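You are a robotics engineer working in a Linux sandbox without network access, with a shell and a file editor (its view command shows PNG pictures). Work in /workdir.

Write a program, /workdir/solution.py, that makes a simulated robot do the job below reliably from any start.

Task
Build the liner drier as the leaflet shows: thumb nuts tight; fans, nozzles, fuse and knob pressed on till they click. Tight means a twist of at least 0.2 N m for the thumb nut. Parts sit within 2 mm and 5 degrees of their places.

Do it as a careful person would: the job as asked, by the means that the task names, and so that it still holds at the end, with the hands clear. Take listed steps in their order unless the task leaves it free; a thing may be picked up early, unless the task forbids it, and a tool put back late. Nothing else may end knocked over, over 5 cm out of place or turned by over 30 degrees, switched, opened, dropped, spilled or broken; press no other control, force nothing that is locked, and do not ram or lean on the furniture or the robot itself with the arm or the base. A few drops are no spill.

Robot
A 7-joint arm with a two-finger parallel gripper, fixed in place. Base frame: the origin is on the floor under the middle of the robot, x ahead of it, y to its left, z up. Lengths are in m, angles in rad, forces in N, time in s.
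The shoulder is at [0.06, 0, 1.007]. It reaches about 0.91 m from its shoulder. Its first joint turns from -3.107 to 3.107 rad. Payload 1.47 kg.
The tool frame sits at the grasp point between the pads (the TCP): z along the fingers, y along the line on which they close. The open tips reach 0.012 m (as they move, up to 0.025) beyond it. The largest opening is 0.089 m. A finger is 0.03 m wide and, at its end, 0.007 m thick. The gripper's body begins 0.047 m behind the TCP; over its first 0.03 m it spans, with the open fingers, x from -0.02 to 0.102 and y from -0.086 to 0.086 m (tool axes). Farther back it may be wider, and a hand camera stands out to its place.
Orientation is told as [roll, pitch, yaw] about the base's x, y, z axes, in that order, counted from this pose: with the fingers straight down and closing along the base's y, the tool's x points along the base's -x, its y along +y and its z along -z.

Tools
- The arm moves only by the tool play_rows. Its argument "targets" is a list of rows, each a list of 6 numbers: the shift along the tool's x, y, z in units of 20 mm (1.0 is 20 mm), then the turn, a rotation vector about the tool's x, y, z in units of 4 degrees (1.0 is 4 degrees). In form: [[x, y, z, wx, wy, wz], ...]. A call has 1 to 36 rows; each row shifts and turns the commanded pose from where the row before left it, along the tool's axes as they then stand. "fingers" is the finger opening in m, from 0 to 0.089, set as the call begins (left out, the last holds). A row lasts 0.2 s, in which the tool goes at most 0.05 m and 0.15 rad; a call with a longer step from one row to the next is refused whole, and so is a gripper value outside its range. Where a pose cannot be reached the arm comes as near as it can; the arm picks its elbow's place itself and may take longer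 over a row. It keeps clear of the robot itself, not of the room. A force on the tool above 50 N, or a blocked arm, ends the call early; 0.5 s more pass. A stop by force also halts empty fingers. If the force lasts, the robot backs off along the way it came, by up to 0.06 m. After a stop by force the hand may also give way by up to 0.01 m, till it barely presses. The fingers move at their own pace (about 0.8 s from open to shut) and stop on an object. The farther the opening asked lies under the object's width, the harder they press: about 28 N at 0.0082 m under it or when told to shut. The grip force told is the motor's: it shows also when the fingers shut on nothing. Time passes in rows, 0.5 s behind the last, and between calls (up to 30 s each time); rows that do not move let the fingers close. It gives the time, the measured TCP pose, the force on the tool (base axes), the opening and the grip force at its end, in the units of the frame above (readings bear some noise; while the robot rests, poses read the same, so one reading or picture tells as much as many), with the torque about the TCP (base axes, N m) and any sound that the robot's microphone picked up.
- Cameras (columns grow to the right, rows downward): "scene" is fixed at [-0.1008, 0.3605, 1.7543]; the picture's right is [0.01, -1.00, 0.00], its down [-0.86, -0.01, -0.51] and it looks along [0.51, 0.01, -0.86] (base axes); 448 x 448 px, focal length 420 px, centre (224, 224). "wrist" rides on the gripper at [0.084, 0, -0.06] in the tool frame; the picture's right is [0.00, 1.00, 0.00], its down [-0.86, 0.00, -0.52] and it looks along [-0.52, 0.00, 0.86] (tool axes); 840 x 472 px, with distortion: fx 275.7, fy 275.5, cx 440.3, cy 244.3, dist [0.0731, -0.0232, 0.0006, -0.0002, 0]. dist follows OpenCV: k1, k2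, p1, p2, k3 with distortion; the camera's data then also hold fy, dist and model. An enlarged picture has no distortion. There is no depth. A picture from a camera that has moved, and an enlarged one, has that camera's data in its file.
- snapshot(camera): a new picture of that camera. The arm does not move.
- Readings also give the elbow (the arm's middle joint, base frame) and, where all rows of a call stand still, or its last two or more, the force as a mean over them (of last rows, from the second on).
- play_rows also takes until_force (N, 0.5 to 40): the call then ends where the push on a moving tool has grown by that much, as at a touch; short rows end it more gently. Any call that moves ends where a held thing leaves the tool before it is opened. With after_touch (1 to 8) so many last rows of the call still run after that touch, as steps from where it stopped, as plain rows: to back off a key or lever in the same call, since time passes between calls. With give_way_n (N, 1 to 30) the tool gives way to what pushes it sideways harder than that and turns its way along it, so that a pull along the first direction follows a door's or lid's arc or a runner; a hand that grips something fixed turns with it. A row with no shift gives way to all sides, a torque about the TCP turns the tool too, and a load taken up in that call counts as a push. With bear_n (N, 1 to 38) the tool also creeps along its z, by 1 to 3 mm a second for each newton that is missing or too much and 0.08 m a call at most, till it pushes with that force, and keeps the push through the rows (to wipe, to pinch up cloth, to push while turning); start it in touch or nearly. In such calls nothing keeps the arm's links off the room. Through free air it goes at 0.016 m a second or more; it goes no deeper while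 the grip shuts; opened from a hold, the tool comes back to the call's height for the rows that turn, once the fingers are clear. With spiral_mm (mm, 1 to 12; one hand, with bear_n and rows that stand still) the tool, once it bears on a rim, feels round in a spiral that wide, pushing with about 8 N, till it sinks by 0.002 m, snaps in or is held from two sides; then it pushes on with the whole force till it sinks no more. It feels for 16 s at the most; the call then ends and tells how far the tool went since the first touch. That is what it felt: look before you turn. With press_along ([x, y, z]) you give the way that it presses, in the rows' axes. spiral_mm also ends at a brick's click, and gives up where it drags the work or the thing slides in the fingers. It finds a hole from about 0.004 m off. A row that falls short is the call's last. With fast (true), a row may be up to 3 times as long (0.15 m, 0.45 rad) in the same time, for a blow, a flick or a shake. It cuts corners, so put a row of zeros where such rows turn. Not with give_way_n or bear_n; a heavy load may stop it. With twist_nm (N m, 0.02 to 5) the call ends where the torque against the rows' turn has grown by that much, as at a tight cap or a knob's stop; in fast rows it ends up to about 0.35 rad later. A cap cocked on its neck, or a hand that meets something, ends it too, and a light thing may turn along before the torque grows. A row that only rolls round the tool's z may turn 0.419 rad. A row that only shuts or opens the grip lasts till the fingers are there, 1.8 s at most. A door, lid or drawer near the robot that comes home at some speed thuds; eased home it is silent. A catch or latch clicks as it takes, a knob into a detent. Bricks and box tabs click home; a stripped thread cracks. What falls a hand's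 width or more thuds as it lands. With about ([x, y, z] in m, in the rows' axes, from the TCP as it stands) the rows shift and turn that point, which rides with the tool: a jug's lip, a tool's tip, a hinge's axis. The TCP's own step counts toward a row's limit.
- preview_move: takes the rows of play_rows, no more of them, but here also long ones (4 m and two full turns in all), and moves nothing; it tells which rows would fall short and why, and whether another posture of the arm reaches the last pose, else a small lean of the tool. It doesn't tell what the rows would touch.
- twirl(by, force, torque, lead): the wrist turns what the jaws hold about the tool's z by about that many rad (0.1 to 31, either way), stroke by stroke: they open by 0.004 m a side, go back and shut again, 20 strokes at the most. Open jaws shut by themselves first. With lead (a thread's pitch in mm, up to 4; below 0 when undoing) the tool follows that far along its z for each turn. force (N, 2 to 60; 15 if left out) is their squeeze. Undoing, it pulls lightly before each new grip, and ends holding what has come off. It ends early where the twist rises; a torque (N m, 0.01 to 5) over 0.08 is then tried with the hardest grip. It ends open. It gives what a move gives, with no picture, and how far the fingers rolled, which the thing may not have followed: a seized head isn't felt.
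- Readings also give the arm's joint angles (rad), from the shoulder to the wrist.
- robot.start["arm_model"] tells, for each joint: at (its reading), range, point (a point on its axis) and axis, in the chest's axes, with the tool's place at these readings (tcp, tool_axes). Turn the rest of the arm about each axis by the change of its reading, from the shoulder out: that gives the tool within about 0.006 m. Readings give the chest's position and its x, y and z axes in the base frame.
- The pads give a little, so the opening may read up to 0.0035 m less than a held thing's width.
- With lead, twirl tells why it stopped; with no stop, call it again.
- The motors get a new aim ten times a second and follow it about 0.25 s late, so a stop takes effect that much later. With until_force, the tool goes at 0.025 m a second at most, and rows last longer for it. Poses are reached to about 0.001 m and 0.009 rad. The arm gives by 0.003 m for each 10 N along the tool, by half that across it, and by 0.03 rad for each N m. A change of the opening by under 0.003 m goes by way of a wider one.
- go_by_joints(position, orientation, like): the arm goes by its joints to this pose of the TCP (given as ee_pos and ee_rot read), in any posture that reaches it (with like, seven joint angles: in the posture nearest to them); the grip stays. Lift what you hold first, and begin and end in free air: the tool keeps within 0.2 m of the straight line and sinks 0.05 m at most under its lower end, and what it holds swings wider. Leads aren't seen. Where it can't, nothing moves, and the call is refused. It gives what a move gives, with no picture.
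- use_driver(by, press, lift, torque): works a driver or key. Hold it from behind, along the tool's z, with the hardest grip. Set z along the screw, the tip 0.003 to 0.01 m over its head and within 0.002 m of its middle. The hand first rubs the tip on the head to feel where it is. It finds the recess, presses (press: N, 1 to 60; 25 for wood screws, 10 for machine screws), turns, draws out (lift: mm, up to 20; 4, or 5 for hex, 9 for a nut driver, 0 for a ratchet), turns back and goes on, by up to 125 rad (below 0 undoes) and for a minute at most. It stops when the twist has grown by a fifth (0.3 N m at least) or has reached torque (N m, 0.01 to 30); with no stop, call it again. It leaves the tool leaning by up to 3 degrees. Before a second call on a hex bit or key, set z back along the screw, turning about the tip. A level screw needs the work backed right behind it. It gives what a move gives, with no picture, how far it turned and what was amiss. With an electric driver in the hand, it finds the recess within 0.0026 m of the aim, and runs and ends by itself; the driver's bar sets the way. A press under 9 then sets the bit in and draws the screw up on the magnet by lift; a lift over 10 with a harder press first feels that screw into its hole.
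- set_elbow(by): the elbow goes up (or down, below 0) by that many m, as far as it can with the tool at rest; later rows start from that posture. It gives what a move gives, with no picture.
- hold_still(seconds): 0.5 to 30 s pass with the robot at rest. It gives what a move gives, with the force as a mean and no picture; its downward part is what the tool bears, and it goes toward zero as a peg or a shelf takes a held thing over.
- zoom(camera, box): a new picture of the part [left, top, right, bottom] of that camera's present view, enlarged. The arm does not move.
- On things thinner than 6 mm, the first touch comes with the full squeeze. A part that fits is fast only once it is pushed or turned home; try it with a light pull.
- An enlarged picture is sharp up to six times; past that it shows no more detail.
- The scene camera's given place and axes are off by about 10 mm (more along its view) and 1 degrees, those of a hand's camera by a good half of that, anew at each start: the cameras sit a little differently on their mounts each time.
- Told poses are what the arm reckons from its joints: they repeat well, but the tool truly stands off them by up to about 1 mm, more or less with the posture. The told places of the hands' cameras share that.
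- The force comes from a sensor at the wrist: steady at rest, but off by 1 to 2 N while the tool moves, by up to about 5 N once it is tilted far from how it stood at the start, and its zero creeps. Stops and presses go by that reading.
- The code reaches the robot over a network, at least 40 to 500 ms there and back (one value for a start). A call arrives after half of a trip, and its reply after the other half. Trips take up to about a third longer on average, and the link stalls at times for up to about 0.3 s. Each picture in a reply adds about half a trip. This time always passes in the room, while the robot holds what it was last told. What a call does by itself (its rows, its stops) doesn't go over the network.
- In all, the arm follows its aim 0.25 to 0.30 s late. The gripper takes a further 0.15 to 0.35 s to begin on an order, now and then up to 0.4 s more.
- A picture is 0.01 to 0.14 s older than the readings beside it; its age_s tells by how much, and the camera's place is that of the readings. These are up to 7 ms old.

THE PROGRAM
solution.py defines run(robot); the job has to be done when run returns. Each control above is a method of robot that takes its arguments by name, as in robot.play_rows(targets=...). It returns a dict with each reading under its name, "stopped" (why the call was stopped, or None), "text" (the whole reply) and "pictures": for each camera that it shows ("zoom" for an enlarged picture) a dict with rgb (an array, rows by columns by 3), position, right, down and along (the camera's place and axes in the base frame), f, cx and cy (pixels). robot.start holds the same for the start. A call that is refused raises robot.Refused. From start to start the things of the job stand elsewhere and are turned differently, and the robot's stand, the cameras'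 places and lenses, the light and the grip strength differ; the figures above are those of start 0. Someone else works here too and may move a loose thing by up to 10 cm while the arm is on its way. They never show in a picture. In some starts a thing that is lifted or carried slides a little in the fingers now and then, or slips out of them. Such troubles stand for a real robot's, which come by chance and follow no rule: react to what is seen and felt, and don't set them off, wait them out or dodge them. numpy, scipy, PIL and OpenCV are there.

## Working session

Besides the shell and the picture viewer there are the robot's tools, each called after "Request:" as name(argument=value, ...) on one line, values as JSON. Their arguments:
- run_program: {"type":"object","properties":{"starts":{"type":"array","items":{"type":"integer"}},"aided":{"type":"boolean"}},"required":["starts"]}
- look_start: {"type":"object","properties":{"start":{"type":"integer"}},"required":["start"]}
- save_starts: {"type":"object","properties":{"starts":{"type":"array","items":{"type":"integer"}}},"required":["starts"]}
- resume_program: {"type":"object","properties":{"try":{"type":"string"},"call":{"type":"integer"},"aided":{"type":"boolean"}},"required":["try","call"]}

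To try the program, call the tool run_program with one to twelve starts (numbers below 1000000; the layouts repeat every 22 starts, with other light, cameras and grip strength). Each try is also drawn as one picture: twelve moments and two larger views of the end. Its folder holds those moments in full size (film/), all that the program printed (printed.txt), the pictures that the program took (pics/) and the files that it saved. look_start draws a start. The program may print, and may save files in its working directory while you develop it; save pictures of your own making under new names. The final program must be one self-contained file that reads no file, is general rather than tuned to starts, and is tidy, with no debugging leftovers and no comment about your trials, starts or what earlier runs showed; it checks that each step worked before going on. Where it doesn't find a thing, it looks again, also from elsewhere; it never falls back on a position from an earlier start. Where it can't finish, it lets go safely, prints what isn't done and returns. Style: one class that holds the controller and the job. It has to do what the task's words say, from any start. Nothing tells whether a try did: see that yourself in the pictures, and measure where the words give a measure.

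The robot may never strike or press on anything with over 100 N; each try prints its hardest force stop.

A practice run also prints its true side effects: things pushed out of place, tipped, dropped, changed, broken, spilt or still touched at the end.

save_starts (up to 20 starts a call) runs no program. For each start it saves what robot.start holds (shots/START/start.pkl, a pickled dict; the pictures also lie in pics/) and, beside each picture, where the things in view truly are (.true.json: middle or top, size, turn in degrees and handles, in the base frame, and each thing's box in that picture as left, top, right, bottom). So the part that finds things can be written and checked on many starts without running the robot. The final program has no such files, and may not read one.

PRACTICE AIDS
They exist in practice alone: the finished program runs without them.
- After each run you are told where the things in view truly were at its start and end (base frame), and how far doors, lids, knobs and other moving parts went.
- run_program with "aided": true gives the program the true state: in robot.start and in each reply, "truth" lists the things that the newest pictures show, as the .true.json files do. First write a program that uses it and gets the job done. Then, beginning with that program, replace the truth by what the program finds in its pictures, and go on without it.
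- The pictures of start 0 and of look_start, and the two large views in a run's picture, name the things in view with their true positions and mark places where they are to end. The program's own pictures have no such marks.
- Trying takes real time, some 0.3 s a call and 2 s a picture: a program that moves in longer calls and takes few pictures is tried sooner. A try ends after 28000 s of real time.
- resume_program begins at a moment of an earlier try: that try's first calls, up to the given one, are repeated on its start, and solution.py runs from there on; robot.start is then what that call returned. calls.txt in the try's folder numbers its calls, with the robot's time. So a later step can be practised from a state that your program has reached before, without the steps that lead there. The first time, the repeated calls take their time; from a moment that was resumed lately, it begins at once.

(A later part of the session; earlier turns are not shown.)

View /workdir/v/a.png

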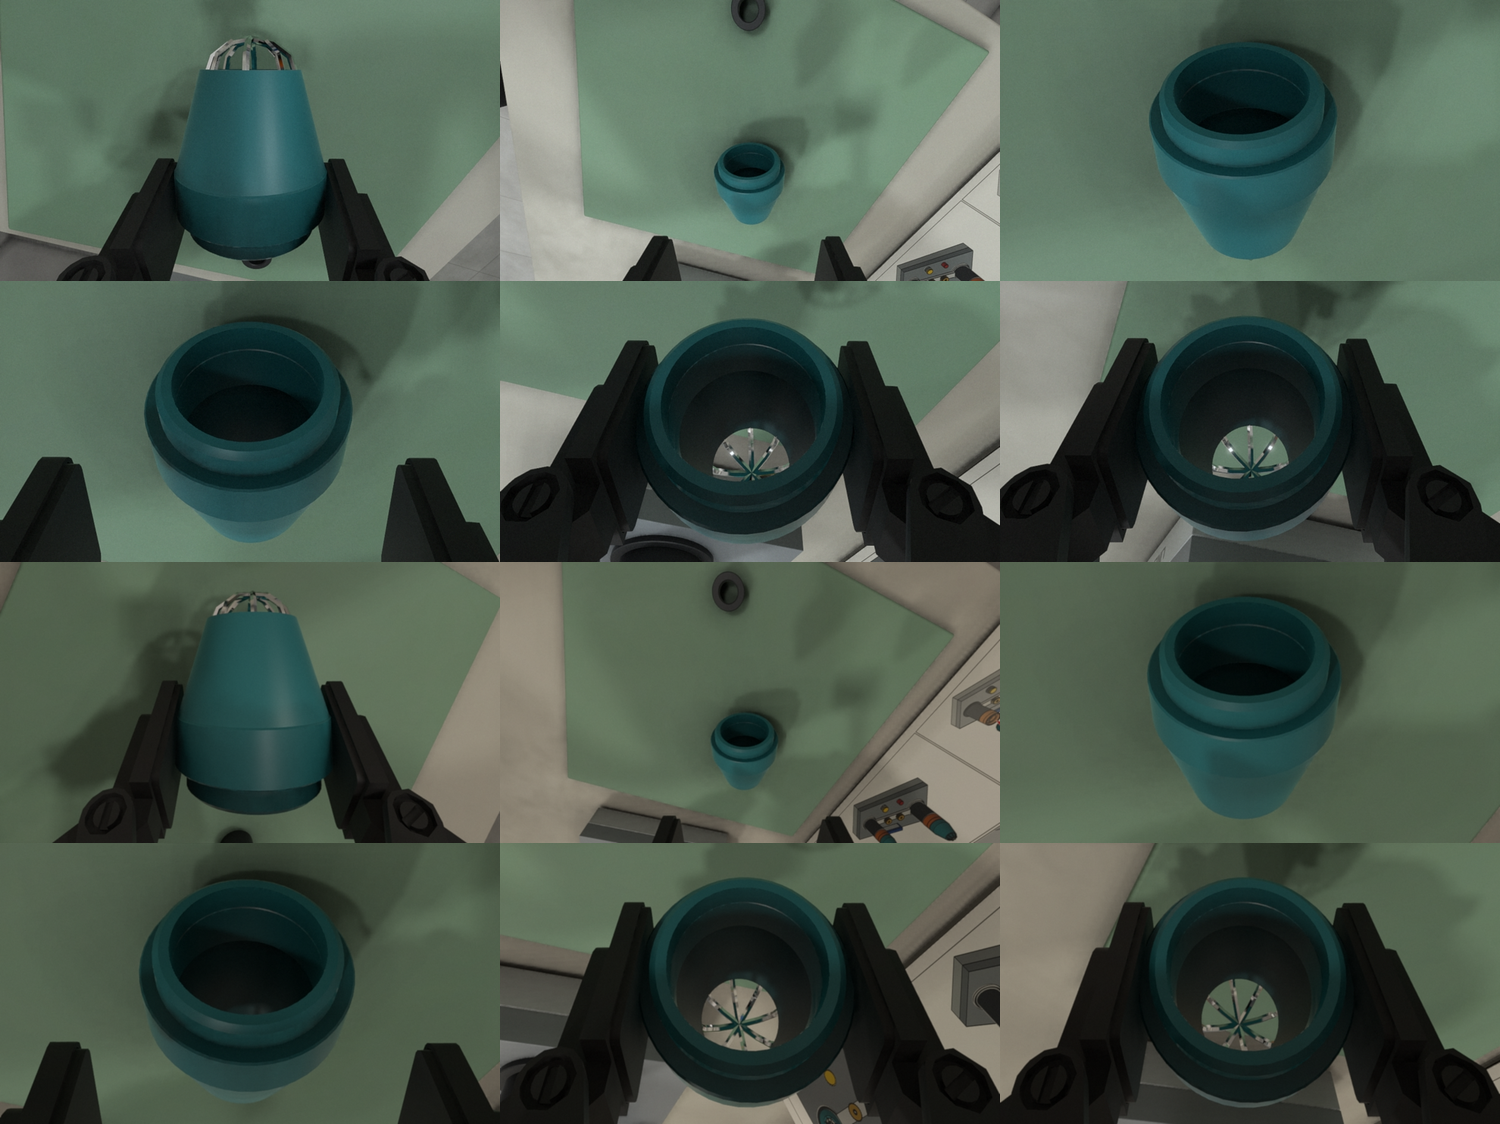

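```bash
cd /workdir && wc -l src/*.py && cat src/g_plan.py
```

```text
   177 src/a_geo.py
   111 src/b_models.py
   121 src/c_fit.py
    69 src/d_arm.py
    97 src/e_map.py
   349 src/f_find.py
   291 src/g_plan.py
   706 src/h_job.py
  1921 total
# ---------------------------------------------------------------- planning grips and paths

def band(width, low, high, half_length=0.0, frame=np.eye(4)):
    """Two faces (mm) that the fingers may close on along the frame's y; on a round part they are mere lines."""
    xs = ticks(-half_length, half_length, 3)
    face = np.array([(x, width / 2, z) for x in xs for z in np.arange(low + 0.25, high, 0.5)])
    across = np.arange(0, max(half_length - 5, 16), 3 if half_length < 20 else 8)
    heights = np.arange(low - 1.5, high + 6, 1 if high - low < 13 else 3)
    tips = np.array([(x, 0, z) for x in np.r_[-across[:0:-1], across] for z in heights])
    return Record(width=width * MM, faces=carry(frame, np.array([face, face * [1, -1, 1]]) * MM), tips=carry(frame, tips * MM),
                  axes=frame[:3, :3], share=0.5 / min(len(xs), 4), enough=min(high - low, 18))


BANDS = {"motor": [band(28, 0, 37)], "fan": [band(42, 0, 11)], "duct": [band(54, 24, 66)], "clamp bar": [band(21.7, 0, 8.65, 71)],
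         "thumb nut": [band(26, 0, 12)], "knob": [band(26, 0, 12)], "fuse": [band(18, 16, 29)],
         "heater barrel": [band(54, 9, 36)], "nozzle": [band(54, 9, 24)],
         "filter": [band(12, 18, 42, 35), band(70, 12, 42, 4.5, pose(axes=turn(Z * np.pi / 2))),
                    band(42, 0, 12, 35, inv(FILTER_FLAT))]}
FINGER_GAP, HOVER, STEEPEST, CAMERA = 0.0045, 0.05, rad(66), np.array([0.084, 0, -0.06])


@lru_cache(maxsize=None)
def hand_points(width, opening):
    """Points on the finger tips, on the rest of the fingers and on the hand, as they shut from opening to width."""
    opened = finger_blocks(opening)
    return skin(opened[:2] + finger_blocks(width)[:2], 0.006), skin(opened[2:], 0.008), skin(hand_blocks(opening), 0.014)


def grips(kind, faces, axes):
    """The sound ways to close on a band with the tool's axes so: tool poses in the part's frame, their costs and
    the opening that they need."""
    across, along, depth = np.moveaxis((faces.faces - faces.tips[:, None, None]) @ axes * [1, 1, -1] / MM, -1, 0)
    touch = np.clip(depth / 3, 0, 1) * np.clip((15 - np.abs(across)) / 3, 0, 1) * (depth < 32) + 1e-9
    extent = touch.sum(axis=2).min(axis=1) * faces.share
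    aside, middle = (np.average(value, axis=2, weights=touch).mean(axis=1) for value in (across, along))
    origins = faces.tips + np.outer(middle * MM, axes[:, 1]) - axes[:, 2] * tip_reach(faces.width)
    costs = 2 * (1 - np.minimum(extent / faces.enough, 1)) ** 2 + 0.3 * (aside / 15) ** 2
    costs += 0.3 * (1 - np.minimum((depth * touch).max(axis=(1, 2)) / 26, 1))
    costs += 0 if kind.round else 20 * np.abs(faces.tips[:, 0])
    origins, costs = origins[extent > 3], costs[extent > 3]
    points = (skin_of(kind.form, 0.005) - origins[:, None]) @ axes
    between = (np.abs(points[..., 0]) < 0.018) & (points[..., 2] < tip_reach(faces.width) + 0.002)
    needed = 2 * (np.abs(points[..., 1]) * between).max(axis=1)
    opening = round(max(np.median(needed) if len(needed) else 0, faces.width) + 2 * FINGER_GAP, 3)
    sound = (needed < opening - FINGER_GAP) & (opening < 0.089)
    for solid in hand_blocks(faces.width):
        sound &= ~np.all((points > solid.low - 0.007) & (points < solid.high + 0.007), axis=2).any(axis=1)
    return np.array([pose(origin, axes) for origin in origins[sound]]), costs[sound], opening


def turned_over(kind):
    return pose(Z * kind.form.high[2], OUTWARD)


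def alike(kind, place, either_way=True):
    """All the poses in which the part would lie just the same, or those that leave the same side up."""
    if kind.round:
        place = place @ pose(axes=turn(Z * np.arctan2(place[2, 1], place[2, 0])))
    spins = [pose(axes=turn(Z * angle)) for angle in rad(np.arange(0, 360, 10 if kind.round else 180))]
    flips = [np.eye(4), turned_over(kind)][:1 + (kind.two_sided and either_way and kind is not NUT)]
    return np.array([place @ flip @ spin for flip in flips for spin in spins])


def obstacles(site, bodies, ground=None):
    """The height map of the site (or this one) with these bodies on it, bare and widened by four margins."""
    heights = raised(site.fixed if ground is None else ground, site.bench, bodies)
    snug, near = widened(heights, 0.002), widened(heights, 0.006)
    roomy = widened(near, 0.008)
    return Record(bench=site.bench, bare=heights, snug=snug, near=near, roomy=roomy, wide=widened(widened(roomy, 0.016), 0.016))


def lean_cost(fingers, steepest=STEEPEST):
    lean = angle_between(fingers, -Z)
    return np.where(lean < steepest, 0.5 * lean + lean ** 2, np.inf)


def arm_room(maps, arm):
    """How far the forearm, which widens along the wrist's axis, stays over the map in each of these postures."""
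    links = np.stack([arm.elbow + (arm.wrist - arm.elbow) * share + arm.hinge * side * min(share, 0.6)
                      for share in (0, 0.3, 0.5, 0.7, 0.85, 1) for side in (-0.14, 0, 0.14)], axis=1)
    return (links[..., 2] - maps.wide[cells_of(maps.bench, links)]).min(axis=1) - 0.075


def arm_strain(maps, tools):
    """How awkward each of the tool poses is for the arm; infinite where it can't be taken."""
    arm = posture(tools)
    able = (arm_room(maps, arm) > 0) & (arm.spare > 0.004) & (arm.span > 0.25) & (np.abs(arm.roll) < ROLL_LIMIT)
    able &= (arm.twist < 1.3) & (arm.bend > 0.15) & (norm(tools[:, :2, 3] - SHOULDER[:2], axis=1) > 0.2)
    cost = 0.02 * arm.roll ** 2 + 0.3 * arm.twist ** 2 + np.maximum(0.5 - arm.bend, 0) + 15 * np.maximum(0.03 - arm.spare, 0)
    return np.where(able, cost, np.inf)


def strain(maps, tools, width, opening):
    """How hard it is to bring the hand to each of the tool poses and take it away again; infinite where it can't be done."""
    tips, fingers, hand = hand_points(width, opening)
    sight = ticks(CAMERA - Z * HOVER, Z * 0.015, 0.008)[:-3]

    def over(heights, points, least, penalty=np.inf, back=0.0):
        return lambda stack: np.where(headroom(heights, maps.bench, stack, points - Z * back) > least, 0, penalty)

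    cost = np.zeros(len(tools))
    for test in (over(maps.snug, tips, 0.0013), lambda stack: arm_strain(maps, stack), over(maps.near, hand, 0.005),
                 over(maps.snug, fingers, 0.003), over(maps.snug, tips, 0.0013, back=0.02),
                 over(maps.near, hand, 0.005, back=HOVER),
                 lambda stack: 0.3 * (arm_strain(maps, pose(Z * HOVER) @ stack) + arm_strain(maps, stack @ pose(-Z * HOVER))),
                 over(maps.near, tips, 0.0013, 0.3), over(maps.near, fingers, 0.003, 0.3), over(maps.roomy, hand, 0.012, 0.4),
                 over(maps.bare, sight, 0, 0.4)):
        left = np.flatnonzero(np.isfinite(cost))
        for first in range(0, len(left), 400):
            cost[left[first:first + 400]] += test(tools[left[first:first + 400]])
    return cost


def goal_costs(goals, fingers):
    """What each goal costs by itself and by the lean of the fingers, which are given in the part's frame."""
    fingers = goals.poses[:, :3, :3] @ fingers
    return goals.costs + lean_cost(fingers, goals.steepest) + 2 * angle_between(fingers, -Z) * goals.final


def best_goals(maps, goals, poses, width):
    """The cost and pose of the best goal for each of these grips, which all have the same axes."""
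    costs = goal_costs(goals, poses[0, :3, 2])
    order = np.argsort(costs)[:max(min(np.isfinite(costs).sum(), 150), 1)]
    tools = (goals.poses[order, None] @ poses).reshape(-1, 4, 4)
    table = costs[order, None] + strain(maps, tools, width, round(width + 2 * FINGER_GAP, 3)).reshape(len(order), -1)
    return table.min(axis=0), goals.poses[order[table.argmin(axis=0)]]


def best_transfer(maps, kind, place, goals, loose):
    """The cheapest way to take a part from its place to one of the goals, or None. A loose grip may close on the
    part askew, and leaves it lying less exactly."""
    starts, options, best = alike(kind, place), [], Record(cost=np.inf)
    skews = product((0, -12, 12, -24, 24), (0,) if kind.round else (0, -15, 15, -30, 30)) if loose else [(0, 0)]
    for faces, (tip, twist), pitch in product(BANDS[kind.name], skews, rad(np.arange(-180, 180, 10 if loose else 5))):
        axes = faces.axes @ turn(Z * rad(twist)) @ turn(X * rad(tip)) @ turn(Y * pitch) @ OUTWARD
        start_costs = lean_cost(starts[:, :3, :3] @ axes[:, 2]) + (abs(tip) + abs(twist)) / 20
        options.append((start_costs, goal_costs(goals, axes[:, 2]).min(), faces, axes))
    for start_costs, least, faces, axes in sorted(options, key=lambda option: option[0].min() + option[1]):
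        able = start_costs + least < best.cost
        poses, costs, opening = grips(kind, faces, axes) if able.any() else ([], None, None)
        if len(poses):
            picks = strain(maps, (starts[able, None] @ poses).reshape(-1, 4, 4), faces.width, opening).reshape(able.sum(), -1)
            picks += start_costs[able, None] + costs
            order = np.argsort(picks.min(axis=0))
            for batch in np.array_split(order, len(order) // 12 + 1):
                if picks[:, batch[0]].min() + least < best.cost:
                    totals = best_goals(maps, goals, poses[batch], faces.width)[0] + picks[:, batch].min(axis=0)
                    i = totals.argmin()
                    if totals[i] < best.cost:
                        best = Record(cost=totals[i], grip=poses[batch[i]], width=faces.width, opening=opening,
                                      start=starts[able][picks[:, batch[i]].argmin()], final=goals.final, loose=loose)
    return best if np.isfinite(best.cost) else None


def free_spots(site, maps, count):
    """Points on level stretches of the bench with room round them, well within the arm's reach."""
    x, y = np.meshgrid(*[corner + np.arange(size) * CELL for corner, size in zip(MAP_CORNER, MAP_SIZE)], indexing="ij")
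    points = carry(site.bench, np.dstack([x, y, site.bare_floor - site.bench[2, 3]]))
    level = widened(site.bare_floor, 0.036) + widened(-site.bare_floor, 0.036) < 0.001
    room = ndimage.distance_transform_edt((maps.bare < site.bare_floor + 0.002) & (site.bare_floor > BENCH_TOP - 0.01)) * CELL
    radius = norm(points[..., :2] - SHOULDER[:2], axis=-1)
    score = np.where(level & (y < 0.15) & (room > 0.04), np.minimum(room, 0.11), -1)
    score -= 0.4 * np.maximum(np.abs(radius - 0.5) - 0.1, 0)
    spots = []
    while len(spots) < count and score.max() > 0:
        spots.append(points[np.unravel_index(score.argmax(), score.shape)])
        score[norm(points - spots[-1], axis=-1) < 0.08] = -1
    return spots


def spot_goals(site, maps, kind, spots, attitudes):
    """Goals at these spots, for a part that is put down in one of the attitudes at any yaw. A part on its side is
    best left with its axis across the arm's line, and one that is to stand is best not let go aslant."""
    poses, costs = [pose(Z * 9)], [np.inf]
    for attitude in attitudes:
        points = (skin_of(kind.form, 0.008) - kind.form.middle) @ attitude.T
        lying = abs(attitude[2, 2]) < 0.7
        for spot, yaw in product(spots, rad(np.arange(0, 360, 15))):
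            spin, outward = turn(Z * (yaw + bearing(spot))), heading(bearing(spot))
            if np.all(maps.near[cells_of(site.bench, points @ spin.T + spot)] < spot[2] + 0.001):
                axes = spin @ attitude
                poses.append(pose(spot - Z * points[:, 2].min() - axes @ kind.form.middle, axes))
                costs.append(2 * (axes[:, 2] @ outward) ** 2 if lying else 3 * norm(axes[:2, 2]))
    return Record(poses=np.array(poses), costs=np.array(costs), steepest=STEEPEST, final=False)


def stages(site, maps, kind, place, seat):
    """The sets of goals for a part, the best first, each with whether a loose grip will do: its seat; upright at a
    free spot; the same, though let go aslant; on its side across the arm's line; and, for one that is upside down,
    tipped so far that it settles on its side, or as it lies now."""
    yield Record(poses=alike(kind, seat, False), costs=0.0, steepest=rad(4 if kind is NUT else 22), final=True), False
    spots = free_spots(site, maps, 3)
    yield spot_goals(site, maps, kind, spots, [np.eye(3)]), False
    slants = [turn(axis * rad(angle)) for axis in (X, Y) for angle in (-30, -15, 15, 30) if kind.form.high[2] < 0.02]
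    yield spot_goals(site, maps, kind, spots, [np.eye(3)] + slants), True
    spins = [turn(Z * spin) for spin in rad(np.arange(0, 360, 10 if kind.round else 180))]
    if kind is not BAR:
        sides = [squared(kind, pose(axes=turn(X * np.pi / 2) @ spin))[:3, :3] for spin in spins]
        yield spot_goals(site, maps, kind, spots, sides), True
    if place[2, 2] < -0.7:
        yield spot_goals(site, maps, kind, spots, [turn(X * rad(103)) @ spin for spin in spins]), True
        yield spot_goals(site, maps, kind, spots, [OUTWARD]), True


def shoves(site, maps, kind, place):
    """The straight pushes that the part has room for: where each meets it, its way and length, and where it should
    leave the part."""
    points = skin_of(kind.form, 0.003)
    cloud, centre = carry(place, points), carry(place, kind.form.middle)
    ground = max(site.bare_floor[cells_of(site.bench, cloud)].max(), cloud[:, 2].min())
    spread, walls = np.var(cloud[:, :2], axis=0).sum(), -widened(-maps.bare, 0.002)
    for way, offset in product(heading(rad(np.arange(0, 360, 15))) @ site.base[:3, :3].T, (0, -0.03, 0.03, -0.055, 0.055)):
        along, aside = (cloud - centre) @ way, (cloud - centre) @ np.cross(Z, way) - offset
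        left, right = (along[np.abs(aside - side) < 0.002].min(initial=1) for side in (-0.004, 0.004))
        if max(left, right) == 1 or abs(left - right) > 0.006:
            continue
        contact, moved = centre + way * (left + right) / 2 + np.cross(Z, way) * offset, place
        contact[2] = cloud[norm((cloud - contact)[:, :2], axis=1) < 0.006, 2].max()
        for count in range(1, 21):
            middle = carry(moved, kind.form.middle)
            lever = np.cross(Z, contact + way * 0.005 * (count - 1) - middle)
            shift = np.linalg.solve(np.eye(3) + np.outer(lever, lever) / spread, way * 0.005)
            moved = pose(middle + shift, turn(Z * (lever @ shift) / spread)) @ pose(-middle) @ moved
            under = walls[cells_of(site.bench, carry(moved, points))]
            if under.max() > ground + 0.002 or under.min() < BENCH_TOP - 0.01:
                break
            if count in (3, 5, 8, 13, 20):
                end = squared(kind, moved)
                drop = carry(end, points)[:, 2].min() - site.bare_floor[cells_of(site.bench, middle)]
                yield Record(contact=contact, way=way, length=0.005 * count, end=shifted(end, -Z * drop))


def hardship(maps, kind, place, plain):
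    """How hard it would be to take the part from this place with one of the plain grips, or else to push it further."""
    starts, costs = alike(kind, place)[::3 if kind.round else 1], [np.inf]
    for width, poses, opening in plain:
        tools = (starts[:, None] @ poses).reshape(-1, 4, 4)
        tools = tools[tools[:, 2, 2] < -0.85]
        costs = np.r_[costs, strain(maps, tools, width, opening) + lean_cost(tools[:, :3, 2])]
    middle, ring = carry(place, kind.form.middle), heading(rad(np.arange(0, 360, 15)))
    around = maps.near[cells_of(maps.bench, middle + np.vstack([ring * 0.03, ring * 0.06, ring * 0.1]))]
    crowding = np.clip(around - BENCH_TOP, 0, 0.12).mean()
    return min(costs.min(), 4) - 0.3 * np.log1p(np.isfinite(costs).sum()) + 3 * norm((middle - SHOULDER)[:2]) + 25 * crowding


def best_shove(site, maps, kind, place):
    """For a part that can't be gripped where it lies: the two ends of a push with shut fingers that should mend that, or None."""
    plain = [(faces.width, grips(kind, faces, faces.axes @ turn(Y * rad(pitch + lean)) @ OUTWARD)) for faces in BANDS[kind.name]
             for pitch in (0, 90, 180, 270) for lean in (-12, 0, 12)]
    plain = [(width, poses[np.argsort(costs)[::3]], opening) for width, (poses, costs, opening) in plain if len(poses)]
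    crowded, tips = obstacles(site, [(kind.form, place)], maps.bare), hand_points(0, 0)[0]
    hands = np.array([tool_from([bearing(place[:3, 3]), 1, 0, *rad([x, -y, roll])]) for x in (-32, -16, 0, 16, 32)
                      for y in np.arange(-22.5, 46, 7.5) for roll in range(-150, 151, 15)])
    toes = tips @ hands[:, :3, :3].transpose(0, 2, 1)
    lowest = toes[..., 2].min(axis=1, keepdims=True)
    for shove in sorted(shoves(site, maps, kind, place), key=lambda shove: hardship(maps, kind, shove.end, plain)):
        lead = np.where(toes[..., 2] < lowest + 0.003, toes @ shove.way, -1)
        leading = lead > lead.max(axis=1, keepdims=True) - 0.003
        toe = np.c_[np.sum(toes[..., :2] * leading[..., None], axis=1) / leading.sum(axis=1, keepdims=True), lowest]
        lengths = np.linspace([-0.006, -0.014], shove.length, 6).T
        options = np.tile(hands[:, None, None], (1, *lengths.shape, 1, 1))
        options[..., :3, 3] = shove.contact - toe[:, None, None] + lengths[..., None] * shove.way
        options = options.reshape(-1, 6, 4, 4)
        depth = np.min([headroom(maps.snug, site.bench, stack, tips) for stack in options.swapaxes(0, 1)], axis=0) - 0.002
        options[..., 2, 3] -= np.minimum(depth, 0.012)[:, None]
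        options = options[depth > 0.0035]
        costs = strain(crowded, options[:, 0], 0, 0) + lean_cost(options[:, 0, :3, 2])
        options, costs = options[np.isfinite(costs)], costs[np.isfinite(costs)]
        costs += strain(maps, options.reshape(-1, 4, 4), 0, 0).reshape(-1, 6).max(axis=1)
        if np.isfinite(costs).any():
            return Record(start=options[costs.argmin(), 0], end=options[costs.argmin(), -1], way=shove.way)
    return None


def route(maps, start, goal, points):
    """Tool poses that lead from one pose to another, with the points that the tool carries well over everything."""
    first, change = arm_terms(start), arm_terms(goal) - arm_terms(start)
    change[0] = wrap(change[0])
    length = norm([change[0] * max(first[1], first[1] + change[1]), change[1], change[2]])
    angle = abs(change[0] + change[5]) + norm(change[3:5])
    terms = first + np.outer(ticks(0, 1, 1 / (1 + max(length / 0.04, angle / 0.12))), change)
    heights = np.maximum(maps.wide, BENCH_TOP + 0.075)
    for _ in range(3):
        path = np.array([within_reach(tool_from(row)) for row in terms])
        room = np.minimum(headroom(heights, maps.bench, path, points) - 0.02, arm_room(maps, posture(path)))
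        needed = np.maximum(ndimage.maximum_filter1d(terms[:, 2] - room, 3), terms[:, 2])
        terms[:, 2] = np.minimum(np.maximum.accumulate(needed), np.maximum.accumulate(needed[::-1])[::-1])
    path = [within_reach(tool_from(row)) for row in terms]
    return [path[0], *path, path[-1], goal]
```

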